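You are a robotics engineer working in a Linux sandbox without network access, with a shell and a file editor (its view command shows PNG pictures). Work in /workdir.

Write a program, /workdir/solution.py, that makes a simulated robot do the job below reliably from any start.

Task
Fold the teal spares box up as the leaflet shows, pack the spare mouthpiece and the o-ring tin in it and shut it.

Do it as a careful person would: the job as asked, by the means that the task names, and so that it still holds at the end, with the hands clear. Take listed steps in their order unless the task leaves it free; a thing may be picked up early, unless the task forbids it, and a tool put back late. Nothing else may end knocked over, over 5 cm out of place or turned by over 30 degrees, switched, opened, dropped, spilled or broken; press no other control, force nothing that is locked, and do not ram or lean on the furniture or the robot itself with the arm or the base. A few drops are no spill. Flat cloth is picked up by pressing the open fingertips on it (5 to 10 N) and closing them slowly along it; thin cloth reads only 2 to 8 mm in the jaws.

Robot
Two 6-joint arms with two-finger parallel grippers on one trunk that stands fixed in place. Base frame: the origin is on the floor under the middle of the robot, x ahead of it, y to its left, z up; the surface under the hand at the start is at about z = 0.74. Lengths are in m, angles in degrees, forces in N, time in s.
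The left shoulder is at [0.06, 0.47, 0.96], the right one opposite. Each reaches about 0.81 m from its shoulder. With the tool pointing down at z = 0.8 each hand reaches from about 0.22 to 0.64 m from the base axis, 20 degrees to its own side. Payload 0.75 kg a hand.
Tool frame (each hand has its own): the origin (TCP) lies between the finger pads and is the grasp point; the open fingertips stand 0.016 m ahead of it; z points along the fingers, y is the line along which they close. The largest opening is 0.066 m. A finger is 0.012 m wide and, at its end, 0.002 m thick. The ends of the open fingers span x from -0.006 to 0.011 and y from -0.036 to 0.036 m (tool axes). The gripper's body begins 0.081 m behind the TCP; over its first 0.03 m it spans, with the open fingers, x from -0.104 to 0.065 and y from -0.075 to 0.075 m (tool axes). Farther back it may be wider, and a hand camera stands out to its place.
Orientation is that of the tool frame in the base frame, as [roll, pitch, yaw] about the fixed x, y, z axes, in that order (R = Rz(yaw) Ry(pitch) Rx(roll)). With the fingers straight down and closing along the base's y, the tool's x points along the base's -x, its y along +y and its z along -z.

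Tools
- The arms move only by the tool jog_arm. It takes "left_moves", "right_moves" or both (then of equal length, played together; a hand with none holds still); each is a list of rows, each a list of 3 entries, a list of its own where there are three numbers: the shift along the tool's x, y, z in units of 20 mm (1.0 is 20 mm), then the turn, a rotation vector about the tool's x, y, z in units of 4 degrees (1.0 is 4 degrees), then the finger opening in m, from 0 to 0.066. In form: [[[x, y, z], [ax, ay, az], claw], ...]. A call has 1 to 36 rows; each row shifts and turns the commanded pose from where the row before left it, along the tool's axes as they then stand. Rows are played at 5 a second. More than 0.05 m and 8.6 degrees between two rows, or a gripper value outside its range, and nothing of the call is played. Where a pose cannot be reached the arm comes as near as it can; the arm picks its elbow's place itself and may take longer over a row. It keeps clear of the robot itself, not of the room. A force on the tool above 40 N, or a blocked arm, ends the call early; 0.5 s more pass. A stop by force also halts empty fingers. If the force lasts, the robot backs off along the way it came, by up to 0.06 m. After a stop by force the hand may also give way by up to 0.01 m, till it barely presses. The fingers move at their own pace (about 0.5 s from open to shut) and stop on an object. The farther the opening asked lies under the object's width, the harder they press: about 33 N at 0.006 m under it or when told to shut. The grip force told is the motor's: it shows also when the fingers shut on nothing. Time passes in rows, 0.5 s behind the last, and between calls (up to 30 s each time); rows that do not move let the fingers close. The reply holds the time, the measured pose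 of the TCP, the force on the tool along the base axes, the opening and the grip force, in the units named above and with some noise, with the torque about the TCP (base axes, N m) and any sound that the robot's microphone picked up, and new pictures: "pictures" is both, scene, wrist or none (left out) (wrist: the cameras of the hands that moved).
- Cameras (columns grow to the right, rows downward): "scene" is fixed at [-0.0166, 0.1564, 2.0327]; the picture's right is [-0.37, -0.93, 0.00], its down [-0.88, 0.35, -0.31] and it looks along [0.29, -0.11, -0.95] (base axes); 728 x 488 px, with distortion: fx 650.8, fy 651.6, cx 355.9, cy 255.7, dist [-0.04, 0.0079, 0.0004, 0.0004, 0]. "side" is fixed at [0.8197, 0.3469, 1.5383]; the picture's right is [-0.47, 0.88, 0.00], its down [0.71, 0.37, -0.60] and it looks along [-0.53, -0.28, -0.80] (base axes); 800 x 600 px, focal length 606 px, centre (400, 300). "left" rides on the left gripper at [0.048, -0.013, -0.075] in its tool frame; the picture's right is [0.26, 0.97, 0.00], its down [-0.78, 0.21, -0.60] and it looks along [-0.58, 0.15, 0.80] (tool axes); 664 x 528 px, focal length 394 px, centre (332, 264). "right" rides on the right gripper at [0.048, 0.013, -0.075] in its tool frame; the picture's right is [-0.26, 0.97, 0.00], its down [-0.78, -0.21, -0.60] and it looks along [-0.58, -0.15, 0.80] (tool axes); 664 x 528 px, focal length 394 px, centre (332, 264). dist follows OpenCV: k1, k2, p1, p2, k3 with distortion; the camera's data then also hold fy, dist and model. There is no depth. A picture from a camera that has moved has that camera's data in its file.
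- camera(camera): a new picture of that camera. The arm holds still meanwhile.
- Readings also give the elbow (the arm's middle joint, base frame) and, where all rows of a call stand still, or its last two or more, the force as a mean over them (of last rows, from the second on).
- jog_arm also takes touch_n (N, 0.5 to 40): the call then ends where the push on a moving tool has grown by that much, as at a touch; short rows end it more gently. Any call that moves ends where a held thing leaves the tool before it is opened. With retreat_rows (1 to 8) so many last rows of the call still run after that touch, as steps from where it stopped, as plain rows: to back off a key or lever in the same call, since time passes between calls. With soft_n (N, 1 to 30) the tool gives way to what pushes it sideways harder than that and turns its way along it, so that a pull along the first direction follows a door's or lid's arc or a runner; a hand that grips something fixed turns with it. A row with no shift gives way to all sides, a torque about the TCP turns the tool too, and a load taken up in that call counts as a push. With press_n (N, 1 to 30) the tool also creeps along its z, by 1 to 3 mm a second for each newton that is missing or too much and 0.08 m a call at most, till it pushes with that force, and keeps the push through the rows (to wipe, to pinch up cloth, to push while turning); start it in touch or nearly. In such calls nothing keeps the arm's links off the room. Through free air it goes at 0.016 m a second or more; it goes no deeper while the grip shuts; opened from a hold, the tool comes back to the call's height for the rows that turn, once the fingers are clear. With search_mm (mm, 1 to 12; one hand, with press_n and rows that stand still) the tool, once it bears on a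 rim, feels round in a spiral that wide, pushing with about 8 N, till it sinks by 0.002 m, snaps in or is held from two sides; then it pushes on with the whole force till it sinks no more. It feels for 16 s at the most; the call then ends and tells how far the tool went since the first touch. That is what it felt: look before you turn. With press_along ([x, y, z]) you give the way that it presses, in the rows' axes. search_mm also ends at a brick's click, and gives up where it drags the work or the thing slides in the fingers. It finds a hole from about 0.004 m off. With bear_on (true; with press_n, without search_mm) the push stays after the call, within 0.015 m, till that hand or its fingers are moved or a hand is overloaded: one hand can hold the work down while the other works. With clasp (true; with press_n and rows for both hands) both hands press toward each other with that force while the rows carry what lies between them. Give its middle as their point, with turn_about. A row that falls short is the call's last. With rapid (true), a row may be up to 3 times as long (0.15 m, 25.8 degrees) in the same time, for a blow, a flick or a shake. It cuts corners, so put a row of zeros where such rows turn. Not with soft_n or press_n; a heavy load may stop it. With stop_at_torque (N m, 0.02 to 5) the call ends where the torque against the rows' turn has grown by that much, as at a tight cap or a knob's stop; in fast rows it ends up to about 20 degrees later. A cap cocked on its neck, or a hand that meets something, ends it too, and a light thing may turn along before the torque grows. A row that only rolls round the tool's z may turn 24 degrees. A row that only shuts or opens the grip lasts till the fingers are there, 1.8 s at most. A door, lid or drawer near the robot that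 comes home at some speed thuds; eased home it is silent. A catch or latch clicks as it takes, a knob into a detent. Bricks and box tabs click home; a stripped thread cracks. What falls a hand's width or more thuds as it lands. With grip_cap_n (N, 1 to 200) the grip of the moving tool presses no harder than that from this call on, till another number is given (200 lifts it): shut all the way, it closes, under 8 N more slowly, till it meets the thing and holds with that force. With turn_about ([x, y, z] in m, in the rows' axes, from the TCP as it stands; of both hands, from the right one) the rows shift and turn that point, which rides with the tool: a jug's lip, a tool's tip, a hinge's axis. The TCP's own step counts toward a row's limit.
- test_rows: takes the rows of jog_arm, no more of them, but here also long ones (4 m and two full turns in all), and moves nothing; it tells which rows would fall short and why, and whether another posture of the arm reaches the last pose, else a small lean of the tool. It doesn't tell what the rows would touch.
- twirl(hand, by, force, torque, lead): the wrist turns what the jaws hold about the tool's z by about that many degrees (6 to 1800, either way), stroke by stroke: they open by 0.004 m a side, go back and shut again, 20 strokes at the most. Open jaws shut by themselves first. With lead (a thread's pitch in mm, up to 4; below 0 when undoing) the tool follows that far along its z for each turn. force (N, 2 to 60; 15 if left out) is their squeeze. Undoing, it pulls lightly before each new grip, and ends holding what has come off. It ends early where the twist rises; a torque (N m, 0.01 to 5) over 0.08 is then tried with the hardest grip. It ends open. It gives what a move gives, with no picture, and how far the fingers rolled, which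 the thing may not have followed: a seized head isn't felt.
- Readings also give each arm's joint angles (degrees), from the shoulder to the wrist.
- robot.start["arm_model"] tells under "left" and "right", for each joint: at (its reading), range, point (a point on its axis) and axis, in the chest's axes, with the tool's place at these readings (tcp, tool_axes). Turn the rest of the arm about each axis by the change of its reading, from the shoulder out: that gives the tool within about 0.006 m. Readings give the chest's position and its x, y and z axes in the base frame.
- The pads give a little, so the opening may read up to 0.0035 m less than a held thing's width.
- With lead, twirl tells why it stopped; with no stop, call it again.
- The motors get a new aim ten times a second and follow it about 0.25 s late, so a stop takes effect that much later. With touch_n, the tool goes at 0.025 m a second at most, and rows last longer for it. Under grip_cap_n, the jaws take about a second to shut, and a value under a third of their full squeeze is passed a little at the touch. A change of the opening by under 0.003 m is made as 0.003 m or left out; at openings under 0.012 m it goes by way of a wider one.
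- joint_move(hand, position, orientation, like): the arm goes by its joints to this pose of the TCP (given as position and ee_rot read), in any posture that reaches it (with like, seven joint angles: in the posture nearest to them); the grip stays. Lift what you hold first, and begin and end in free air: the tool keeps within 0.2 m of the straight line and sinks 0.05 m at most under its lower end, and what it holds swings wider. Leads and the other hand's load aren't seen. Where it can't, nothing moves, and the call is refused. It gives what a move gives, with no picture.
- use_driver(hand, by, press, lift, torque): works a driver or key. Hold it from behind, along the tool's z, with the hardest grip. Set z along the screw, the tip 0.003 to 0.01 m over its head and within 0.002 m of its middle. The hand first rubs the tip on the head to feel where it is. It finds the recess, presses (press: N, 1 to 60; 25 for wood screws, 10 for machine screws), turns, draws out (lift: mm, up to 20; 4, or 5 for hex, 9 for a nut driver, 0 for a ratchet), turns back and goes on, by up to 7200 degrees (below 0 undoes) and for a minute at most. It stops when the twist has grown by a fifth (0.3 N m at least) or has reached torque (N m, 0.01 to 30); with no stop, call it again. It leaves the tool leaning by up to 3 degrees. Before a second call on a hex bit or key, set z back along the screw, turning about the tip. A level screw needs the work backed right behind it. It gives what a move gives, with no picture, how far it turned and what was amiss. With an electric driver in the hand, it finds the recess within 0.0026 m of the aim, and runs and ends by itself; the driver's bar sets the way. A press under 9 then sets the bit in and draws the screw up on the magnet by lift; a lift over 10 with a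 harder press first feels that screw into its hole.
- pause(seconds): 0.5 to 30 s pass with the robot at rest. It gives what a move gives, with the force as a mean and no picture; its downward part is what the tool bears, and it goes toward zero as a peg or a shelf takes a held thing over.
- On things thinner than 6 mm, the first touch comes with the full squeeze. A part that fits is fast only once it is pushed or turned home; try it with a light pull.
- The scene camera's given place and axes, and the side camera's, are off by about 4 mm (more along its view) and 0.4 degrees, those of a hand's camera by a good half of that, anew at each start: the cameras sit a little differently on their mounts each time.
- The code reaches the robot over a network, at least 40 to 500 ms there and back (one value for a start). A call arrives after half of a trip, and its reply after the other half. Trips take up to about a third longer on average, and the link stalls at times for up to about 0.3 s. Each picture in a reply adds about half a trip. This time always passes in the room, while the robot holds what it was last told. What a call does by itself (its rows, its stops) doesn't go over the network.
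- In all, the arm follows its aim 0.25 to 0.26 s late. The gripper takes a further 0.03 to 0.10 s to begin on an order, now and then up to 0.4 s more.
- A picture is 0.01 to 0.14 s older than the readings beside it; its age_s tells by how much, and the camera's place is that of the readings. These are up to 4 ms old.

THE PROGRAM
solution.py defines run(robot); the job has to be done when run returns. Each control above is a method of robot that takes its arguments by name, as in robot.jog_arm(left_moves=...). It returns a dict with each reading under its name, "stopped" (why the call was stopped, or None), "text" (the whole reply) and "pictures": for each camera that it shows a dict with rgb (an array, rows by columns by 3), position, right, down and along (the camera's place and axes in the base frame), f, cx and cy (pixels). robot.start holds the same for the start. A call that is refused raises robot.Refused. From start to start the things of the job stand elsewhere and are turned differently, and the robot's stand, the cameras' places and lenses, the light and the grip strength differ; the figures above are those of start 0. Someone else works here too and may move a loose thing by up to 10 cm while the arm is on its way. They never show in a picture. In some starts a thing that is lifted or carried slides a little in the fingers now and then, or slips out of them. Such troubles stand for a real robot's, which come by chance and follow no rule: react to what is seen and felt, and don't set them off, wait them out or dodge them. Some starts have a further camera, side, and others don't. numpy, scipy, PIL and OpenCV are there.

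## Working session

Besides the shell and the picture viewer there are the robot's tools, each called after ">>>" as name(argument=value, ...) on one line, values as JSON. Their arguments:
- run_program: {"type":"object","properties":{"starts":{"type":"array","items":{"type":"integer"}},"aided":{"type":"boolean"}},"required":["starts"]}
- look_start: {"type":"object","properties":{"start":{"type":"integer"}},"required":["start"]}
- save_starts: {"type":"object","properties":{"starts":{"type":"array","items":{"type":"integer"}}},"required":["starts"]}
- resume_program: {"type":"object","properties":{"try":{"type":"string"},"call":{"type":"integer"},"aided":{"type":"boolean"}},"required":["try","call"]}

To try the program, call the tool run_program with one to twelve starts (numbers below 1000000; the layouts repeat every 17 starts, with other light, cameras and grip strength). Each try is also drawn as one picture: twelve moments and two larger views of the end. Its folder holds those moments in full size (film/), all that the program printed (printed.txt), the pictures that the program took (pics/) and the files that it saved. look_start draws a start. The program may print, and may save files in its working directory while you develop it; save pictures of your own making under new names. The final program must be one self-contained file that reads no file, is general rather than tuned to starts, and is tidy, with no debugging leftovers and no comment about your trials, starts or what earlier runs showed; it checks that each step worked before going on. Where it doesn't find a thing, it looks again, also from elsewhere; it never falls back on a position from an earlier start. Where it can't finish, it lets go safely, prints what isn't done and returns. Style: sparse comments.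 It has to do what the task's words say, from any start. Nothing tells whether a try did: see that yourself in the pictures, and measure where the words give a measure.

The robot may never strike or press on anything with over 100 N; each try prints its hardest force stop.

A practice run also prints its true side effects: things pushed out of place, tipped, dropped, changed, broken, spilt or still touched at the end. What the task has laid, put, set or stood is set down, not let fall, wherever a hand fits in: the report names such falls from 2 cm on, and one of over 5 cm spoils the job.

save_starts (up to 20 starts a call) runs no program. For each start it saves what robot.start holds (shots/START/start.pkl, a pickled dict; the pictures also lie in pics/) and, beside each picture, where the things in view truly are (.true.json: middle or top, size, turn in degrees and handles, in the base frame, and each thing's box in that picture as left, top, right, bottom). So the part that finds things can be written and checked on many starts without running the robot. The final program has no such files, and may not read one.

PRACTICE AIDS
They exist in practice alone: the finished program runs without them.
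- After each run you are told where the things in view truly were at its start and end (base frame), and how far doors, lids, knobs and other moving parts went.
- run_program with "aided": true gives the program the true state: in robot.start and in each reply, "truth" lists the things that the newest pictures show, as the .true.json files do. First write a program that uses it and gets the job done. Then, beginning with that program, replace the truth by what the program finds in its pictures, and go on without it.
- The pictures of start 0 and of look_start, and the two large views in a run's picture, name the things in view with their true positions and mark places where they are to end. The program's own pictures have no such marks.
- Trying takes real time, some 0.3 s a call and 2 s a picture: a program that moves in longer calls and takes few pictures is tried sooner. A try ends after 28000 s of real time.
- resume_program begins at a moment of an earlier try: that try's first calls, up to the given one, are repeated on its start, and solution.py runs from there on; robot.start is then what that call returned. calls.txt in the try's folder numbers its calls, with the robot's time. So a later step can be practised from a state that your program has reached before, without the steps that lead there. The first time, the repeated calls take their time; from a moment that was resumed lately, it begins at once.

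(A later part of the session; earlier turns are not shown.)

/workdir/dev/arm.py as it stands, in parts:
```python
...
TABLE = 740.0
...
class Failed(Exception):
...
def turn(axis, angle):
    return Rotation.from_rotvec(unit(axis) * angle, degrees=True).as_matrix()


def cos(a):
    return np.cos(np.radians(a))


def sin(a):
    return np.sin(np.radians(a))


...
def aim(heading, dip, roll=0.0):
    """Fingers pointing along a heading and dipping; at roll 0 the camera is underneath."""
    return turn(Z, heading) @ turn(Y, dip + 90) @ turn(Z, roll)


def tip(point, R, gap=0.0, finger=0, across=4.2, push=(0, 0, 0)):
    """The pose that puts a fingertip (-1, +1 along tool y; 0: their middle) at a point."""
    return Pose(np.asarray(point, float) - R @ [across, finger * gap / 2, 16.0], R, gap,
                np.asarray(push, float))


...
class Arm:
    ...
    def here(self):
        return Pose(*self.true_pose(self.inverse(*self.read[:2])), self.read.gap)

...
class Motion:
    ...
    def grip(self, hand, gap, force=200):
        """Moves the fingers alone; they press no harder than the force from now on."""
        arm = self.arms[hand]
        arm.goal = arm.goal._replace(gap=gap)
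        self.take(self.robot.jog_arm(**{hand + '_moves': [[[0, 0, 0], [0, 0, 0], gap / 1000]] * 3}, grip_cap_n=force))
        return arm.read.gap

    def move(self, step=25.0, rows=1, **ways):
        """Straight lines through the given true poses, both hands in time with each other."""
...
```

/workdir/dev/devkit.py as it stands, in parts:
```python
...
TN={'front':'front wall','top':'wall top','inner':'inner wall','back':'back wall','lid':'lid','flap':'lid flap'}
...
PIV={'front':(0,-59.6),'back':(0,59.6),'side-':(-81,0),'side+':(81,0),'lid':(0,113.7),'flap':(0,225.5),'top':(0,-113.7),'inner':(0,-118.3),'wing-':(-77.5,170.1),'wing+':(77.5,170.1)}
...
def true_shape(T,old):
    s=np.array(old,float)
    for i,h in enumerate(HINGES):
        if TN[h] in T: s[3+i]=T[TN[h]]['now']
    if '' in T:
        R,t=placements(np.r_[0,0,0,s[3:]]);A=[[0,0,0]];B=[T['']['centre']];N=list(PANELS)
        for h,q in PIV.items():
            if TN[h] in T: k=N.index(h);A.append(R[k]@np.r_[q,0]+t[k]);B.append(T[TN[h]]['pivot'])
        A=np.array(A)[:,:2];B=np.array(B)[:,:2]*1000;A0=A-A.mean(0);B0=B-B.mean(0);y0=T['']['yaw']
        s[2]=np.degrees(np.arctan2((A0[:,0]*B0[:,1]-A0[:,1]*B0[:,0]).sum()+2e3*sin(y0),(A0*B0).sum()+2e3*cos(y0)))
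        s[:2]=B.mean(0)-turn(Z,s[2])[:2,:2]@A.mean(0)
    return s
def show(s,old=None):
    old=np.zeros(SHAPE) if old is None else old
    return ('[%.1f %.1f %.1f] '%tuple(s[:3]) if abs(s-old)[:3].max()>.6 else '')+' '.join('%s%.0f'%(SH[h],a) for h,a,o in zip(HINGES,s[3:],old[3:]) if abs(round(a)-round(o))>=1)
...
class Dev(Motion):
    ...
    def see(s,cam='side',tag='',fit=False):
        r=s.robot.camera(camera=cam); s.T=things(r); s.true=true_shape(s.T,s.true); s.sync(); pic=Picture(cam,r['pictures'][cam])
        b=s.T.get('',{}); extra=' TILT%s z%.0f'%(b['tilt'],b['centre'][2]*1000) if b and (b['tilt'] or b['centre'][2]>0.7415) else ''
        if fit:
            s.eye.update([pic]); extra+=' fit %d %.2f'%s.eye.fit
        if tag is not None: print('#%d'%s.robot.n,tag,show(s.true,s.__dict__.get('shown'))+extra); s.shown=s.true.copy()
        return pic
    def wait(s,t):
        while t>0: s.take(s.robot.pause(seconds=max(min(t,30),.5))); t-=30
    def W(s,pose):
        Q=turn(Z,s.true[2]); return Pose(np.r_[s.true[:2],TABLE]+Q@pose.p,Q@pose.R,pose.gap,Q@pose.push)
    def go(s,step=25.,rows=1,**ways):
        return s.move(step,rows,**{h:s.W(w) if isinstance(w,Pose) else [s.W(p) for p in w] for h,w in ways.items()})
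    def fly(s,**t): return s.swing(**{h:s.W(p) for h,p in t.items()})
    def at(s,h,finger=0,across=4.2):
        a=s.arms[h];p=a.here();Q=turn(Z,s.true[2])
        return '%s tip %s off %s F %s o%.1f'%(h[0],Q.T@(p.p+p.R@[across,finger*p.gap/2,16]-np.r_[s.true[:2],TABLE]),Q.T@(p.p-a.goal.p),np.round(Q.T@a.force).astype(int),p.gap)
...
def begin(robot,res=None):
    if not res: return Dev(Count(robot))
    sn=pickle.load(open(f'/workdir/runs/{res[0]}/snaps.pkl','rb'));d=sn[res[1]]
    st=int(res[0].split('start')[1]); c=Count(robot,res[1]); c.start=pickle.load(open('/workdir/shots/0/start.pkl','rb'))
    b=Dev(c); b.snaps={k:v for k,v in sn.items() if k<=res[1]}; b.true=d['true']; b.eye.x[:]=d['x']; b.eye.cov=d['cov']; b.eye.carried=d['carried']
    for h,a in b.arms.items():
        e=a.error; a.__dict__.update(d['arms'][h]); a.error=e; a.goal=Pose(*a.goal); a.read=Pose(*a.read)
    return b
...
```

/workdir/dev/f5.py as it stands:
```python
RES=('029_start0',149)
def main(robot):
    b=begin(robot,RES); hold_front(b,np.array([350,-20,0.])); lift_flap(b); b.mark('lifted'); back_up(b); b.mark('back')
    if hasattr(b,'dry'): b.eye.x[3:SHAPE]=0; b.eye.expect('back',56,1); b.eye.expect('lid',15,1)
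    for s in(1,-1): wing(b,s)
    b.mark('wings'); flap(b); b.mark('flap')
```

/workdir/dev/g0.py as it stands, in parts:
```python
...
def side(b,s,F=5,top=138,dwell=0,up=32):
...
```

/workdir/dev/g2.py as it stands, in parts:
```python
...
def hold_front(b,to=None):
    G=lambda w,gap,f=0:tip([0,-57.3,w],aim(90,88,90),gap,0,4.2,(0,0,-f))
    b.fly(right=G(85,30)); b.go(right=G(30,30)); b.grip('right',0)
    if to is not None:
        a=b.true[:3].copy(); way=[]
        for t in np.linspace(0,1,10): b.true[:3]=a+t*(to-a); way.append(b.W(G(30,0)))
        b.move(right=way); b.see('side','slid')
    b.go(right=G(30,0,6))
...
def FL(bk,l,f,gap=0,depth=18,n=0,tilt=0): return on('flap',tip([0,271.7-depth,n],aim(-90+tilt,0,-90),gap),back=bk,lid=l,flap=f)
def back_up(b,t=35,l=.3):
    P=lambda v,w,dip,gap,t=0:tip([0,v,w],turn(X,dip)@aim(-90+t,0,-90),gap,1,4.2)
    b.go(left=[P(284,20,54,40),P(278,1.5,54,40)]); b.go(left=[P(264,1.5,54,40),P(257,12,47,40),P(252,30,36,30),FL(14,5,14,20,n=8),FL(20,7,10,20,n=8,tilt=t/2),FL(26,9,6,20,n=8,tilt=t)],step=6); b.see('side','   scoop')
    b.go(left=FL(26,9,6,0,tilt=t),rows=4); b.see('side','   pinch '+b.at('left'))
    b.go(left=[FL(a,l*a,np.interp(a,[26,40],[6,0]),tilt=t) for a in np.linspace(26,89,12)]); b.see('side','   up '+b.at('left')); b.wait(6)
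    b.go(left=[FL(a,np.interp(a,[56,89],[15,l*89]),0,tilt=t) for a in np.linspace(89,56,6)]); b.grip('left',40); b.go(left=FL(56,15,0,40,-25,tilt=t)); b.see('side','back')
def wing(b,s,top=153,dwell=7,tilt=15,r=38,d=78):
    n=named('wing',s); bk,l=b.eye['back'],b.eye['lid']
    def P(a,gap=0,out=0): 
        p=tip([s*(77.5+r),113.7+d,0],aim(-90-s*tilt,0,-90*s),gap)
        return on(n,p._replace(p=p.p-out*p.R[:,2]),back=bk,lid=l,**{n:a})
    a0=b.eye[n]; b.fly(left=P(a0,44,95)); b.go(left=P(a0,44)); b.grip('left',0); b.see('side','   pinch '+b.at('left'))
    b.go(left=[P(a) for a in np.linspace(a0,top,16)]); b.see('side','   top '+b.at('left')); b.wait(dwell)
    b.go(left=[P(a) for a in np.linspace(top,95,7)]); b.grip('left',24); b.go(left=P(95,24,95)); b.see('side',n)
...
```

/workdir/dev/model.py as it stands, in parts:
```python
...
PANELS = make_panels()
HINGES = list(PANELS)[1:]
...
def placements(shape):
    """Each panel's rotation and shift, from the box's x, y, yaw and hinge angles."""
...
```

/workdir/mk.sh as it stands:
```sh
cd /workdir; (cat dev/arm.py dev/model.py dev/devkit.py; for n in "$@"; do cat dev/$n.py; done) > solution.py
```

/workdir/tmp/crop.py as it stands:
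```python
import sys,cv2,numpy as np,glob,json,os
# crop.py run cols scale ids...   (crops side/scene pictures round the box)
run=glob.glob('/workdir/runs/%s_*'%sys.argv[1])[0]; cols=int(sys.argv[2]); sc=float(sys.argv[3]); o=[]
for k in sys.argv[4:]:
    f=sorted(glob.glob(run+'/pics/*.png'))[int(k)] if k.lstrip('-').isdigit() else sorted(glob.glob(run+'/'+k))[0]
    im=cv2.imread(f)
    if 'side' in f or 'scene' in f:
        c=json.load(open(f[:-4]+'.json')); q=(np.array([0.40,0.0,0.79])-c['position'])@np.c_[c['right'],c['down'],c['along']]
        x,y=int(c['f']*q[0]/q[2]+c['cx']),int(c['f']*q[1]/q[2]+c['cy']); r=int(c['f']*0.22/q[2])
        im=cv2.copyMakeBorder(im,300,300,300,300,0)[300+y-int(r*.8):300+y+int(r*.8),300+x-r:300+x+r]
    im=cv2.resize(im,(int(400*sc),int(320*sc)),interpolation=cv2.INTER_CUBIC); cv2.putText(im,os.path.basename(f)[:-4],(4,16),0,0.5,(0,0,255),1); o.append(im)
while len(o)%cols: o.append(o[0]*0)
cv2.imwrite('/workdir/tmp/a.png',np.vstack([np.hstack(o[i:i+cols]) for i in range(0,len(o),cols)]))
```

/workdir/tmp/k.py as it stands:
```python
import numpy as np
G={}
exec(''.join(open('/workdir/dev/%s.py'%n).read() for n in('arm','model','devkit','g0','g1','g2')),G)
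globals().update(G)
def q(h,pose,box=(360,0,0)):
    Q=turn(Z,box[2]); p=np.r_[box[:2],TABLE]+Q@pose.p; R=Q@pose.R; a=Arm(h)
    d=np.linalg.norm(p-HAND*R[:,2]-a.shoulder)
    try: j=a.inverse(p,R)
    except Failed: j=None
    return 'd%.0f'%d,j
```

```bash
cd /workdir; python3 - <<'E'
exec(open('/workdir/tmp/k.py').read())
for t in(0,20,35,50):
  for y in(-20,20):
    for a in (26,50,70,80,89):
      p=FL(a,.3*a,np.interp(a,[26,40],[6,0]),tilt=t); print(t,y,a,q('left',p,(350,y,0)))
E
```

```text
0 -20 26 ('d312', array([ 19. ,  16.4, 129.3, -78.1,  47.9,  44.2]))
0 -20 50 ('d409', array([ 39.8,  11.1, 106.3, -25.5,  48.9, -25.2]))
0 -20 70 ('d544', array([ 54.9,  32.8,  63.4,   0.6,  84.6, -54.9]))
0 -20 80 ('d613', None)
0 -20 89 ('d672', None)
0 20 26 ('d301', array([ 11.8,  15.2, 131.6, -73.8,  51.6,  46.8]))
0 20 50 ('d387', array([ 34.9,   7.1, 112. , -27.2,  49.3, -19.1]))
0 20 70 ('d514', array([ 52.1,  25.8,  75.1,   0.6,  79.9, -52.2]))
0 20 80 ('d580', array([ 57.8,  44.2,  44.7,   7.6, 102.9, -56.9]))
0 20 89 ('d637', None)
20 -20 26 ('d247', array([  26.6,   10.4,  143.2, -121.1,   35.1,   77.5]))
20 -20 50 ('d359', array([ 48.7,   3.9, 118.6,  -0.7,  25.9, -52.6]))
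20 -20 70 ('d504', array([ 62.2,  24.9,  78.7,  19.4,  68.7, -68. ]))
20 -20 80 ('d575', array([ 66.4,  43.6,  47.9,  23.9,  92.7, -63.7]))
20 -20 89 ('d636', None)
20 20 26 ('d232', array([  17.7,    8.7,  146.4, -112.4,   39.2,   76.7]))
20 20 50 ('d333', array([ 43.7,  -0.9, 124.7,  -7. ,  24.9, -42.6]))
20 20 70 ('d471', array([ 59.8,  18.3,  89.2,  19.7,  64.3, -66.9]))
20 20 80 ('d541', array([ 64.6,  34. ,  65. ,  24.1,  85.1, -65.1]))
20 20 89 ('d600', array([ 67.8,  56.6,  27.7,  29.9, 109.3, -56.5]))
35 -20 26 ('d214', array([  37.4,   11. ,  150. , -166.3,   39.8,  110.3]))
35 -20 50 ('d330', array([  56.9,    2.9,  125.2,   54. ,   21.2, -110.9]))
35 -20 70 ('d475', array([ 67.9,  22.3,  88. ,  37.6,  61.7, -83.5]))
35 -20 80 ('d546', array([ 71.2,  37.9,  62.9,  37.8,  81.6, -73.3]))
35 -20 89 ('d605', None)
35 20 26 ('d192', array([  27.8,    9. ,  154.4, -154.9,   43. ,  107.4]))
35 20 50 ('d300', array([  52.4,   -2.5,  132. ,   54.2,   17.5, -108.2]))
35 20 70 ('d440', array([ 65.8,  15.8,  98. ,  38.8,  57.7, -84.3]))
35 20 80 ('d509', array([ 69.7,  29.9,  76.9,  38.7,  76. , -75.9]))
35 20 89 ('d568', array([ 72.2,  46. ,  52.2,  41. ,  93.2, -65.8]))
50 -20 26 ('d205', array([ 51.1,  16.8, 151.8, 159.5,  55. , 126.9]))
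50 -20 50 ('d314', array([  65.3,    6.5,  128.8,   89.5,   35.6, -151.5]))
50 -20 70 ('d450', array([  73. ,   22.6,   95.3,   57.5,   60.7, -102. ]))
50 -20 80 ('d517', array([ 75.4,  35.6,  74.2,  53.7,  75.4, -85.9]))
50 -20 89 ('d573', array([ 77. ,  51. ,  49.1,  54. ,  89.7, -70.2]))
50 20 26 ('d176', array([ 42.8,  15.4, 157.6, 169.3,  58.8, 124. ]))
50 20 50 ('d280', array([  61.7,    1.1,  136.3,   95.2,   33.2, -155.4]))
50 20 70 ('d414', array([  71.3,   16.4,  105.2,   59.8,   57.5, -104.8]))
50 20 80 ('d479', array([ 74.2,  28.4,  86.8,  55.3,  71.4, -89.8]))
50 20 89 ('d535', array([ 76. ,  41.4,  67.4,  54.6,  83.9, -76.6]))
```

```bash
cd /workdir; python3 - <<'E'
s=open('dev/g2.py').read()
a=s.index('def back_up'); e=s.index('def wing')
s=s[:a]+'''def slide(b,to,n=10,**P):
    a=b.true[:3].copy(); way={h:[] for h in P}
    for t in np.linspace(0,1,n):
        b.true[:3]=a+t*(to-a)
        for h in P: way[h].append(b.W(P[h]))
    b.move(**way)
HF=lambda w=30,gap=0,f=6:tip([0,-57.3,w],aim(90,88,90),gap,0,4.2,(0,0,-f))
def back_up(b,to,l=.28,top=84):
    P=lambda v,w,dip,gap,t=0:tip([0,v,w],turn(X,dip)@aim(-90+t,0,-90),gap,1,4.2)
    b.go(left=[P(284,20,54,40),P(278,1.5,54,40)]); b.go(left=[P(264,1.5,54,40),P(257,12,47,40),P(252,30,36,30),FL(14,5,14,20,n=8)],step=6); b.see('side','   scoop')
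    b.go(left=FL(14,5,14,0),rows=4); b.see('side','   pinch '+b.at('left'))
    C=lambda a:FL(a,l*a+1,np.interp(a,[14,40,60,top],[14,0,0,-10]))
    b.go(left=[C(a) for a in np.linspace(14,50,7)]); slide(b,to,left=C(50),right=HF(f=1)); b.go(right=HF()); b.see('side','   slid')
    b.go(left=[C(a) for a in np.linspace(50,top,8)]); b.see('side','   up '+b.at('left')); b.wait(6)
    b.go(left=[C(a) for a in np.linspace(top,52,6)]); b.grip('left',40); b.go(left=FL(52,15,0,40,-25)); b.see('side','back')
'''+s[e:]
open('dev/g2.py','w').write(s)
s=open('dev/f5.py').read().replace('[350,-20,0.]','[350,-45,0.]').replace('back_up(b)','back_up(b,np.array([345,20,0.]))').replace("'back',56","'back',52"); open('dev/f5.py','w').write(s)
E
python3 dev/dry.py g0,g1,g2,f5 364 0 0
```

```text
leaflet foot must lie beyond x=471
```

```bash
cd /workdir; sh mk.sh g0 g1 g2 f5
```

```text
(no output)
```

>>> resume_program(try="029_start0", call=149, aided=true)

```text
start 0: the program ran to its end; ended at 530 s after 28 calls; force stops 0; side effects: parcel front is still touched; parcel inner is still touched; picture: runs/030_start0/film.png
truly, at the start (base frame, m): teal spares box middle [0.359, -0.031, 0.741], turned -12.0 degrees; spare mouthpiece middle [0.379, 0.291, 0.749], turned 10.0 degrees; teal spares box inside top [0.359, -0.029, 0.742], turned -12.0 degrees; o-ring tin middle [0.393, -0.251, 0.748], turned -88.0 degrees; teal spares box lid middle [0.395, 0.135, 0.741], turned to -0.0 degrees (shut 90.0, open 0.0); teal spares box lid flap middle [0.412, 0.212, 0.741], turned to -0.0 degrees (shut 90.0, open 0.0); teal spares box left lid wing middle [0.301, 0.159, 0.741], turned to 0.0 degrees (shut 90.0, open 0.0); teal spares box back wall middle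 [0.378, 0.054, 0.741], turned to -0.0 degrees (shut 90.0, open 0.0); teal spares box right lid wing middle [0.491, 0.118, 0.741], turned to 0.0 degrees (shut 90.0, open 0.0); teal spares box inner wall middle [0.328, -0.172, 0.741], turned to -0.0 degrees (shut 90.0, open 0.0); teal spares box wall top middle [0.334, -0.144, 0.741], turned to -0.0 degrees (shut 90.0, open 0.0); teal spares box left back ear middle [0.272, 0.076, 0.741], turned to 0.0 degrees (shut 90.0, open 0.0); teal spares box front wall middle [0.341, -0.115, 0.741], turned to -0.0 degrees (shut 90.0, open 0.0); teal spares box right front ear middle [0.446, -0.138, 0.741], turned to -0.0 degrees (shut 90.0, open 0.0); teal spares box right back ear middle [0.483, 0.031, 0.741], turned to 0.0 degrees (shut 90.0, open 0.0); teal spares box left front ear middle [0.235, -0.092, 0.741], turned to -0.0 degrees (shut 90.0, open 0.0)
truly, at the end (base frame, m): teal spares box middle [0.349, -0.045, 0.742], turned -1.0 degrees; spare mouthpiece middle [0.379, 0.291, 0.749], turned 10.0 degrees; teal spares box inside top [0.349, -0.044, 0.743], turned -1.0 degrees; o-ring tin middle [0.393, -0.251, 0.748], turned -88.0 degrees; teal spares box wall top middle [0.348, -0.103, 0.795], turned to 89.1 degrees (shut 90.0, open 0.0); teal spares box inner wall middle [0.348, -0.101, 0.768], turned to 91.4 degrees (shut 90.0, open 0.0); teal spares box front wall middle [0.348, -0.105, 0.768], turned to 89.6 degrees (shut 90.0, open 0.0); teal spares box lid flap middle [0.353, 0.203, 0.741], turned to 0.8 degrees (shut 90.0, open 0.0); teal spares box right side middle [0.431, -0.047, 0.769], turned to 89.6 degrees (shut 90.0, open 0.0); teal spares box lid middle [0.352, 0.124, 0.741], turned to -0.1 degrees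 (shut 90.0, open 0.0); teal spares box left side middle [0.268, -0.044, 0.769], turned to 89.5 degrees (shut 90.0, open 0.0); teal spares box right back ear middle [0.403, 0.011, 0.769], turned to 88.5 degrees (shut 90.0, open 0.0); teal spares box left back ear middle [0.298, 0.014, 0.769], turned to 86.8 degrees (shut 90.0, open 0.0); teal spares box right lid wing middle [0.45, 0.126, 0.742], turned to 0.2 degrees (shut 90.0, open 0.0); teal spares box left lid wing middle [0.255, 0.129, 0.742], turned to 0.4 degrees (shut 90.0, open 0.0); teal spares box back wall middle [0.351, 0.041, 0.742], turned to -1.1 degrees (shut 90.0, open 0.0)
truly, parts that move: teal spares box lid turns from 90 (shut) to 0 (open) degrees: -0 at the start, -0.4 to 6 on the way, -0.1 at the end; teal spares box lid flap turns from 90 (shut) to 0 (open) degrees: -0 at the start, -0 to 4.1 on the way, 0.8 at the end; teal spares box left lid wing turns from 90 (shut) to 0 (open) degrees: 0 at the start, 0 to 0.4 on the way, 0.4 at the end; teal spares box back wall turns from 90 (shut) to 0 (open) degrees: -0 at the start, -1.4 to 1.1 on the way, -1.1 at the end; teal spares box right lid wing turns from 90 (shut) to 0 (open) degrees: 0 at the start, 0 to 0.3 on the way, 0.2 at the end; teal spares box inner wall turns from 90 (shut) to 0 (open) degrees: -0 at the start, -0 to 102.9 on the way, 91.4 at the end; teal spares box wall top turns from 90 (shut) to 0 (open) degrees: -0 at the start, -0 to 101.5 on the way, 89.1 at the end; teal spares box left back ear turns from 90 (shut) to 0 (open) degrees: 0 at the start, 0 to 86.8 on the way, 86.8 at the end
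#154 slid [349.3 -43.7 -0.4] FW90 WT89 IW92 BW-1 S+90 F+91 B+88 S-90 F-91 B-87 TILT1 z742
l tip [ -1.4 268.7  -0.1] off [-1.1 -2.9  0.4] F [-1  7  0] o65.9
#161    lift l tip [ -0.1 266.8  24.6] off [ 0.3  3.9 -2.3] F [-2  7 -2] o65.9 [349.1 -45.0 -1.0] BW1 LID6 FL2 TILT1 z742
#163    set BW-1 LID-0 FL1 TILT1 z742
l tip [ -1.9 269.8   0. ] off [-1.7 -1.8  0.6] F [-2  7  0] o65.9
#168    lift l tip [ -0.3 268.   24.7] off [-0.   4.9 -2.3] F [-1  8 -3] o65.9 BW1 LID5 FL4 TILT1 z742
#170    set BW-1 LID-0 FL1 TILT1 z742
l tip [ -2.  269.7   0.6] off [-1.7 -1.9  1.1] F [-2  7  0] o65.9
#175    lift l tip [ -3.2 254.6  27.6] off [-3.7 -8.1  1.2] F [-1  0 -3] o65.9  TILT1 z742
#177    set IW91 TILT1 z742
FAILED no lift
```

```bash
cd /workdir; ls runs/030_start0/pics | head -20; python3 tmp/crop.py 030 3 1.2 0 1 2 3 5 6
```

```text
186_side.json
186_side.png
192_side.json
192_side.png
199_side.json
199_side.png
201_side.json
201_side.png
206_side.json
206_side.png
209_side.json
209_side.png
214_side.json
214_side.png
216_side.json
216_side.png
```

View /workdir/tmp/a.png

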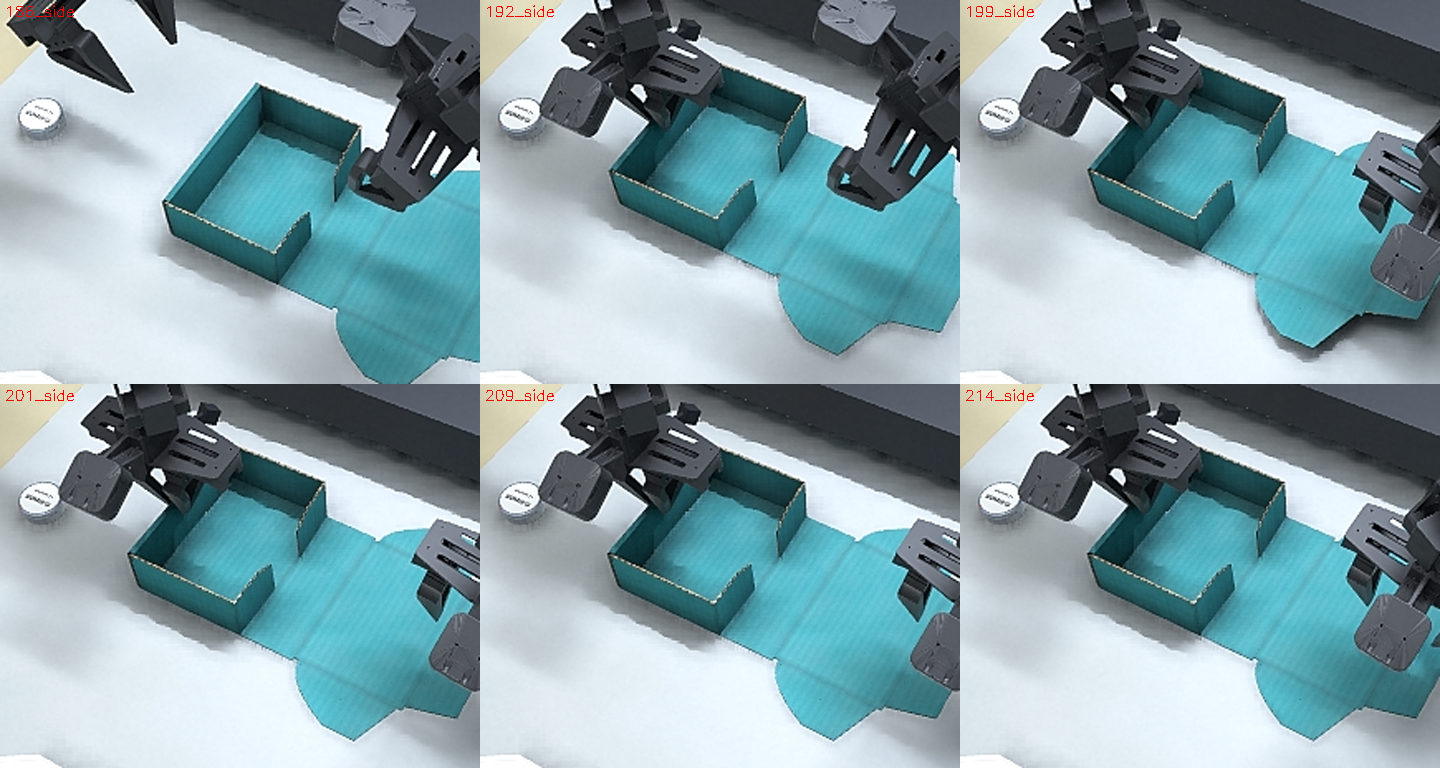

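```bash
cd /workdir; cat > dev/g3.py <<'E'
def lift_lid(b,F=4,N=2.5):
    e=lambda a:np.array([0,cos(a),sin(a)])
    P=lambda v,w,f=(0,0,0),dip=78,gap=50:tip([0,v,w],aim(-90,dip,-90),gap,1,4.2,f)
    b.fly(left=P(282,50))
    A=lambda a,r,dip,F,up=1:P(113.7+r*cos(a),r*sin(a)-.5,-F*e(a)+up*e(a+90),dip)
    for k in range(3):
        b.go(left=[P(280,15),P(277,3)]); b.go(left=[P(276,0),P(276,-.5,(0,0,-N))],step=2,rows=2)
        b.go(left=[P(271.7,-.5,(0,-N,-N)),P(271.7,-.5,(0,-F-N/2,-N))],step=2,rows=2); print(b.at('left',1))
        b.go(left=[A(2,158,78,F),A(4,157.5,74,F),A(7,157,64,F),A(10,156,54,F),A(13,155,45,F),A(16,153,37,F*.7),A(19,149,31,F*.4),A(22,143,28,0,.5)],step=6,rows=2); b.see('side','   lift '+b.at('left',1))
        if b.eye['lid']+b.eye['back']+b.eye['flap']>12: break
        b.go(left=[P(284,58,dip=50),P(284,40)])
    else: raise Failed('no lift')
def back_up(b,to,l=.28,top=84):
    b.go(left=FL(12,10,8,30,n=13),step=6); b.go(left=FL(12,10,8,0),rows=4); b.see('side','   pinch '+b.at('left'))
    C=lambda a:FL(a,np.interp(a,[12,top],[10,25]),np.interp(a,[12,40,60,top],[8,0,0,-10]))
    b.go(left=[C(a) for a in np.linspace(12,50,7)]); slide(b,to,left=C(50),right=HF(f=1)); b.go(right=HF()); b.see('side','   slid')
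    b.go(left=[C(a) for a in np.linspace(50,top,8)]); b.see('side','   up '+b.at('left')); b.wait(6)
    b.go(left=[C(a) for a in np.linspace(top,52,6)]); b.grip('left',40); b.go(left=FL(52,15,0,40,-25)); b.see('side','back')
E
sed -i 's/lift_flap(b)/lift_lid(b)/' dev/f5.py; python3 dev/dry.py g0,g1,g2,g3,f5 364 0 0; sh mk.sh g0 g1 g2 g3 f5
```

```text
leaflet foot must lie beyond x=471
```

>>> resume_program(try="029_start0", call=149, aided=true)

```text
start 0: the program ran to its end; ended at 541 s after 25 calls; force stops 0; side effects: parcel front is still touched; parcel inner is still touched; picture: runs/031_start0/film.png
truly, at the start (base frame, m): teal spares box middle [0.359, -0.031, 0.741], turned -12.0 degrees; spare mouthpiece middle [0.379, 0.291, 0.749], turned 10.0 degrees; teal spares box inside top [0.359, -0.029, 0.742], turned -12.0 degrees; o-ring tin middle [0.393, -0.251, 0.748], turned -88.0 degrees; teal spares box lid middle [0.395, 0.135, 0.741], turned to -0.0 degrees (shut 90.0, open 0.0); teal spares box lid flap middle [0.412, 0.212, 0.741], turned to -0.0 degrees (shut 90.0, open 0.0); teal spares box left lid wing middle [0.301, 0.159, 0.741], turned to 0.0 degrees (shut 90.0, open 0.0); teal spares box back wall middle [0.378, 0.054, 0.741], turned to -0.0 degrees (shut 90.0, open 0.0); teal spares box right lid wing middle [0.491, 0.118, 0.741], turned to 0.0 degrees (shut 90.0, open 0.0); teal spares box inner wall middle [0.328, -0.172, 0.741], turned to -0.0 degrees (shut 90.0, open 0.0); teal spares box wall top middle [0.334, -0.144, 0.741], turned to -0.0 degrees (shut 90.0, open 0.0); teal spares box left back ear middle [0.272, 0.076, 0.741], turned to 0.0 degrees (shut 90.0, open 0.0); teal spares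 box front wall middle [0.341, -0.115, 0.741], turned to -0.0 degrees (shut 90.0, open 0.0); teal spares box right front ear middle [0.446, -0.138, 0.741], turned to -0.0 degrees (shut 90.0, open 0.0); teal spares box right back ear middle [0.483, 0.031, 0.741], turned to 0.0 degrees (shut 90.0, open 0.0); teal spares box left front ear middle [0.235, -0.092, 0.741], turned to -0.0 degrees (shut 90.0, open 0.0)
truly, at the end (base frame, m): teal spares box middle [0.35, -0.044, 0.742], turned -1.0 degrees; spare mouthpiece middle [0.379, 0.291, 0.749], turned 10.0 degrees; teal spares box inside top [0.35, -0.043, 0.743], turned -1.0 degrees; o-ring tin middle [0.393, -0.251, 0.748], turned -88.0 degrees; teal spares box wall top middle [0.348, -0.103, 0.795], turned to 88.9 degrees (shut 90.0, open 0.0); teal spares box inner wall middle [0.349, -0.1, 0.768], turned to 91.6 degrees (shut 90.0, open 0.0); teal spares box front wall middle [0.348, -0.105, 0.768], turned to 89.6 degrees (shut 90.0, open 0.0); teal spares box right front ear middle [0.4, -0.103, 0.768], turned to 89.6 degrees (shut 90.0, open 0.0); teal spares box left front ear middle [0.297, -0.101, 0.768], turned to 89.6 degrees (shut 90.0, open 0.0); teal spares box lid flap middle [0.354, 0.204, 0.741], turned to 0.7 degrees (shut 90.0, open 0.0); teal spares box right side middle [0.431, -0.046, 0.769], turned to 89.6 degrees (shut 90.0, open 0.0); teal spares box left side middle [0.268, -0.043, 0.769], turned to 89.5 degrees (shut 90.0, open 0.0); teal spares box lid middle [0.353, 0.125, 0.742], turned to -0.2 degrees (shut 90.0, open 0.0); teal spares box right back ear middle [0.403, 0.012, 0.77], turned to 88.5 degrees (shut 90.0, open 0.0); teal spares box left back ear middle [0.298, 0.015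, 0.77], turned to 86.7 degrees (shut 90.0, open 0.0); teal spares box right lid wing middle [0.45, 0.127, 0.742], turned to 0.2 degrees (shut 90.0, open 0.0)
truly, parts that move: teal spares box lid turns from 90 (shut) to 0 (open) degrees: -0 at the start, -0.4 to 6.4 on the way, -0.2 at the end; teal spares box lid flap turns from 90 (shut) to 0 (open) degrees: -0 at the start, -0 to 1.6 on the way, 0.7 at the end; teal spares box left lid wing turns from 90 (shut) to 0 (open) degrees: 0 at the start, 0 to 0.4 on the way, 0.4 at the end; teal spares box back wall turns from 90 (shut) to 0 (open) degrees: -0 at the start, -1.2 to 0.3 on the way, -1.2 at the end; teal spares box right lid wing turns from 90 (shut) to 0 (open) degrees: 0 at the start, 0 to 0.3 on the way, 0.2 at the end; teal spares box inner wall turns from 90 (shut) to 0 (open) degrees: -0 at the start, -0 to 91.9 on the way, 91.6 at the end; teal spares box wall top turns from 90 (shut) to 0 (open) degrees: -0 at the start, -0 to 88.9 on the way, 88.9 at the end; teal spares box left back ear turns from 90 (shut) to 0 (open) degrees: 0 at the start, 0 to 86.8 on the way, 86.7 at the end
#154 slid [349.2 -43.2 -0.5] FW90 WT89 IW92 BW-1 S+90 F+90 B+88 S-90 F-90 B-87 TILT1 z742
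l tip [ -2.5 269.    0. ] off [-2.3 -3.2  0.6] F [-1  6 -1] o51.1
#161    lift l tip [ -3.5 247.5  50.9] off [-3.1  0.9 -2.1] F [-2  1  2] o50.4 [349.1 -45.7 -0.9] LID6 FL2 TILT2 z743
l tip [ -1.9 270.5   0.7] off [-1.7 -1.7  1.2] F [-1  8  0] o51.1
#167    lift l tip [ -3.4 247.5  51.3] off [-3.2  0.9 -1.6] F [-1  0  3] o50.4 [349.2 -44.8 -1.0] LID-0 FL1 TILT1 z742
l tip [ -3.1 270.1   0.3] off [-3.  -2.3  0.8] F [-2  7  0] o51.1
#173    lift l tip [ -2.2 245.6  52.2] off [-1.9 -0.9 -0.7] F [-2  0  2] o50.4  TILT1 z742
FAILED no lift
```

```bash
cd /workdir; ls runs/031_start0/ runs/031_start0/pics runs/031_start0/film; tail -22 runs/031_start0/calls.txt | cut -c1-150; python3 - <<'E'
import cv2,glob,numpy as np
fs=sorted(glob.glob('/workdir/runs/031_start0/pics/*side.png'))[2:5]
cv2.imwrite('/workdir/tmp/a.png',np.hstack([cv2.resize(cv2.imread(f)[200:480,300:600],None,fx=1.7,fy=1.7,interpolation=cv2.INTER_CUBIC) for f in fs]))
E
```

```text
runs/031_start0/:
calls.txt
film
film.png
pics
printed.txt
solution.py

runs/031_start0/film:
00_491s.png
01_491s.png
02_491s.png
03_519s.png
04_519s.png
05_519s.png
06_519s.png
07_519s.png
08_519s.png
09_541s.png
10_541s.png
11_541s.png

runs/031_start0/pics:
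187_side.json
187_side.png
192_side.json
192_side.png
199_side.json
199_side.png
206_side.json
206_side.png
212_side.json
212_side.png
153 501.1 s jog_arm
154 501.1 s camera
155 502.2 s jog_arm
156 508.8 s jog_arm
157 509.9 s jog_arm
158 511.3 s jog_arm
159 512.9 s jog_arm
160 516.7 s jog_arm
161 516.8 s camera
162 519.2 s jog_arm
163 520.4 s jog_arm
164 522.1 s jog_arm
165 523.7 s jog_arm
166 527.5 s jog_arm
167 527.6 s camera
168 530.2 s jog_arm
169 531.4 s jog_arm
170 532.8 s jog_arm
171 534.4 s jog_arm
172 538.1 s jog_arm
173 538.2 s camera
174 540.7 s jog_arm
```

View /workdir/tmp/a.png

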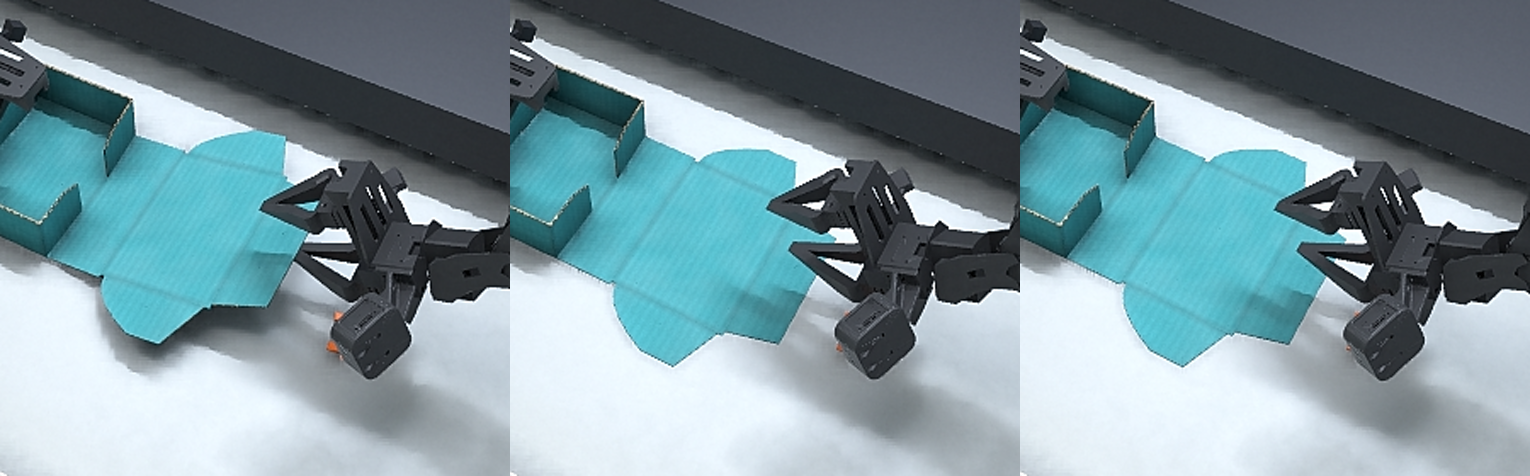

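```bash
cd /workdir; python3 - <<'E'
s=open('dev/devkit.py').read()
old=s[s.index("    if '' in T:\n        R,t=placements"):s.index("def show(")]
new='''    if '' in T: s[2]=T['']['yaw'] if abs(T['']['yaw']-s[2])>2 else s[2]
    from scipy.optimize import least_squares
    N=list(PANELS); free=[0,1,2]+[3+HINGES.index(h) for h in('back','lid','front','top') if TN[h] not in T]; s0=s.copy()
    def res(z):
        q=s0.copy(); q[free]=z; R,t=placements(q); o=[(z-s0[free])*.02]
        for h,p in PIV.items():
            if TN[h] in T: k=N.index(h); o.append((R[k]@np.r_[p,0]+t[k]-1000*np.array(T[TN[h]]['pivot']))*[1,1,.5])
        if '' in T: o+=[q[:2]-1000*np.array(T['']['centre'][:2]),[(q[2]-T['']['yaw'])*.8]]
        return np.concatenate(o)
    s[free]=least_squares(res,s[free]).x
    return s
'''
s=s.replace(old,new); open('dev/devkit.py','w').write(s)
E
cat > dev/f6.py <<'E'
RES=('029_start0',149)
def main(robot):
    b=begin(robot,RES); hold_front(b,np.array([350,-45,0.]))
    e=lambda a:np.array([0,cos(a),sin(a)]); arm=b.arms['left']
    for (N,seat,F,dip) in[(2.5,0,4,78),(4,7,4,78),(5,0,4,78),(4,7,4,68),(4,7,2.5,78)]:
        P=lambda v,w,f=(0,0,0),dip=dip,gap=50:tip([0,v,w],aim(-90,dip,-90),gap,1,4.2,f)
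        A=lambda a,r,dip,F,up=1:P(113.7+r*cos(a),r*sin(a)-.5,-F*e(a)+up*e(a+90),dip)
        def vw():
            p=arm.here(); q=turn(Z,-b.true[2])@(p.p+p.R@[4.2,25,16]-np.r_[b.true[:2],TABLE]); return '%.1f,%.1f'%(q[1]-271.7,q[2])
        b.fly(left=P(282,40)); out=[]
        for k in range(5):
            b.go(left=[P(280,15),P(277,3)]); b.go(left=[P(276,0),P(276,-.5,(0,0,-N))],step=2,rows=2); o=vw()
            b.go(left=[P(271.7,-.5,(0,-N,-N)),P(271.7,-.5,(0,-F-N/2,-N))],step=2,rows=2); o+=' '+vw()
            if seat: b.go(left=P(271.7,-.5,(0,-F-2,-seat)),rows=2); o+=' '+vw()
            b.go(left=[A(2,158,dip,F),A(4,157.5,dip,F),A(7,157,dip,F)],step=6,rows=2); b.see('side',None); o+=' >%.0f'%(b.eye['lid']+b.eye['back']); out.append(o)
            b.go(left=[P(284,22),P(284,20)]); b.see('side',None)
        print(N,seat,F,dip,' | '.join(out))
E
sh mk.sh g0 g1 g2 g3 f6
```

```text
(no output)
```

>>> resume_program(try="029_start0", call=149, aided=true)

```text
start 0: the program ran to its end; ended at 708 s after 201 calls; force stops 0; side effects: parcel front is still touched; parcel inner is still touched; picture: runs/032_start0/film.png
truly, at the start (base frame, m): teal spares box middle [0.359, -0.031, 0.741], turned -12.0 degrees; spare mouthpiece middle [0.379, 0.291, 0.749], turned 10.0 degrees; teal spares box inside top [0.359, -0.029, 0.742], turned -12.0 degrees; o-ring tin middle [0.393, -0.251, 0.748], turned -88.0 degrees; teal spares box lid middle [0.395, 0.135, 0.741], turned to -0.0 degrees (shut 90.0, open 0.0); teal spares box lid flap middle [0.412, 0.212, 0.741], turned to -0.0 degrees (shut 90.0, open 0.0); teal spares box left lid wing middle [0.301, 0.159, 0.741], turned to 0.0 degrees (shut 90.0, open 0.0); teal spares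 box back wall middle [0.378, 0.054, 0.741], turned to -0.0 degrees (shut 90.0, open 0.0); teal spares box right lid wing middle [0.491, 0.118, 0.741], turned to 0.0 degrees (shut 90.0, open 0.0); teal spares box inner wall middle [0.328, -0.172, 0.741], turned to -0.0 degrees (shut 90.0, open 0.0); teal spares box wall top middle [0.334, -0.144, 0.741], turned to -0.0 degrees (shut 90.0, open 0.0); teal spares box left back ear middle [0.272, 0.076, 0.741], turned to 0.0 degrees (shut 90.0, open 0.0); teal spares box front wall middle [0.341, -0.115, 0.741], turned to -0.0 degrees (shut 90.0, open 0.0); teal spares box right front ear middle [0.446, -0.138, 0.741], turned to -0.0 degrees (shut 90.0, open 0.0); teal spares box right back ear middle [0.483, 0.031, 0.741], turned to 0.0 degrees (shut 90.0, open 0.0); teal spares box left front ear middle [0.235, -0.092, 0.741], turned to -0.0 degrees (shut 90.0, open 0.0)
truly, at the end (base frame, m): teal spares box middle [0.353, -0.045, 0.742], turned -1.0 degrees; spare mouthpiece middle [0.379, 0.291, 0.749], turned 10.0 degrees; teal spares box inside top [0.353, -0.043, 0.743], turned -1.0 degrees; o-ring tin middle [0.393, -0.251, 0.748], turned -88.0 degrees; teal spares box wall top middle [0.352, -0.103, 0.795], turned to 91.4 degrees (shut 90.0, open 0.0); teal spares box inner wall middle [0.352, -0.1, 0.768], turned to 89.1 degrees (shut 90.0, open 0.0); teal spares box front wall middle [0.351, -0.105, 0.768], turned to 89.6 degrees (shut 90.0, open 0.0); teal spares box lid flap middle [0.359, 0.204, 0.741], turned to 0.4 degrees (shut 90.0, open 0.0); teal spares box right front ear middle [0.403, -0.104, 0.768], turned to 89.6 degrees (shut 90.0, open 0.0); teal spares box left front ear middle [0.3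, -0.101, 0.768], turned to 89.6 degrees (shut 90.0, open 0.0); teal spares box right side middle [0.434, -0.047, 0.769], turned to 89.5 degrees (shut 90.0, open 0.0); teal spares box left side middle [0.272, -0.043, 0.769], turned to 89.4 degrees (shut 90.0, open 0.0); teal spares box lid middle [0.357, 0.125, 0.742], turned to -0.2 degrees (shut 90.0, open 0.0); teal spares box right back ear middle [0.407, 0.012, 0.77], turned to 88.3 degrees (shut 90.0, open 0.0); teal spares box left back ear middle [0.302, 0.015, 0.77], turned to 86.6 degrees (shut 90.0, open 0.0); teal spares box right lid wing middle [0.455, 0.126, 0.742], turned to 0.2 degrees (shut 90.0, open 0.0)
truly, parts that move: teal spares box lid turns from 90 (shut) to 0 (open) degrees: -0 at the start, -0.5 to 4 on the way, -0.2 at the end; teal spares box lid flap turns from 90 (shut) to 0 (open) degrees: -0 at the start, -0 to 0.7 on the way, 0.4 at the end; teal spares box left lid wing turns from 90 (shut) to 0 (open) degrees: 0 at the start, 0 to 0.4 on the way, 0.3 at the end; teal spares box back wall turns from 90 (shut) to 0 (open) degrees: -0 at the start, -1.2 to 0.3 on the way, -1.2 at the end; teal spares box right lid wing turns from 90 (shut) to 0 (open) degrees: 0 at the start, 0 to 0.3 on the way, 0.2 at the end; teal spares box inner wall turns from 90 (shut) to 0 (open) degrees: -0 at the start, -0 to 91.8 on the way, 89.1 at the end; teal spares box wall top turns from 90 (shut) to 0 (open) degrees: -0 at the start, -0 to 91.4 on the way, 91.4 at the end; teal spares box left back ear turns from 90 (shut) to 0 (open) degrees: 0 at the start, 0 to 86.8 on the way, 86.6 at the end
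#154 slid [350.3 -42.9 -0.4] FW90 WT89 IW92 BW-1 S+90 F+90 B+88 S-90 F-90 B-87 TILT2 z743
2.5 0 4 78 5.1,-0.7 -3.0,-0.1 >7 | 5.5,-0.7 -2.4,1.1 >0 | 5.1,-0.6 -2.4,0.4 >0 | 5.5,-0.6 -2.3,-0.2 >6 | 5.2,-0.6 -2.6,0.6 >0
4 7 4 78 5.6,-0.8 -2.5,-0.2 -2.5,-0.5 >6 | 4.3,-0.7 -2.1,-0.2 -2.3,-0.5 >6 | 6.0,-0.6 -2.8,-0.1 -2.6,-0.4 >6 | 6.1,-0.5 -2.7,0.3 -2.6,-0.5 >6 | 7.1,-0.6 -2.6,1.0 -2.5,-0.6 >0
5 0 4 78 6.6,-0.8 5.0,-0.2 >7 | 6.2,-0.6 -2.4,-0.2 >7 | 6.0,-0.7 -2.4,-0.3 >7 | 6.2,-0.8 -2.2,-0.2 >7 | 5.6,-0.8 -2.5,-0.4 >6
4 7 4 68 5.6,-0.2 -2.8,0.5 -2.9,0.0 >0 | 5.6,0.0 -3.2,0.6 -3.0,0.2 >0 | 5.2,-0.1 -3.1,0.5 -3.0,0.1 >0 | 5.1,0.1 -3.2,0.4 -3.2,0.0 >0 | 5.0,0.0 -0.8,1.0 -2.9,0.2 >0
4 7 2.5 78 4.9,-0.7 3.4,-0.2 2.8,-0.3 >0 | 6.2,-0.6 0.0,-0.4 -0.2,-0.6 >0 | 6.4,-0.8 0.2,-0.2 0.2,-0.5 >1 | 5.0,-0.5 -2.0,-0.4 -1.9,-0.6 >7 | 6.6,-0.6 1.5,-0.2 0.9,-0.7 >0
```

```bash
cd /workdir; sed -i 's/in\[(2.5,0,4,78).*\]:/in[(2.5,0,4,84),(5,0,4,84),(5,0,2,84),(2.5,0,4,90),(5,0,4,90),(4,7,4,90),(5,0,4,96),(5,0,6,72)]:/; s/range(5)/range(4)/' dev/f6.py; sh mk.sh g0 g1 g2 g3 f6
```

```text
(no output)
```

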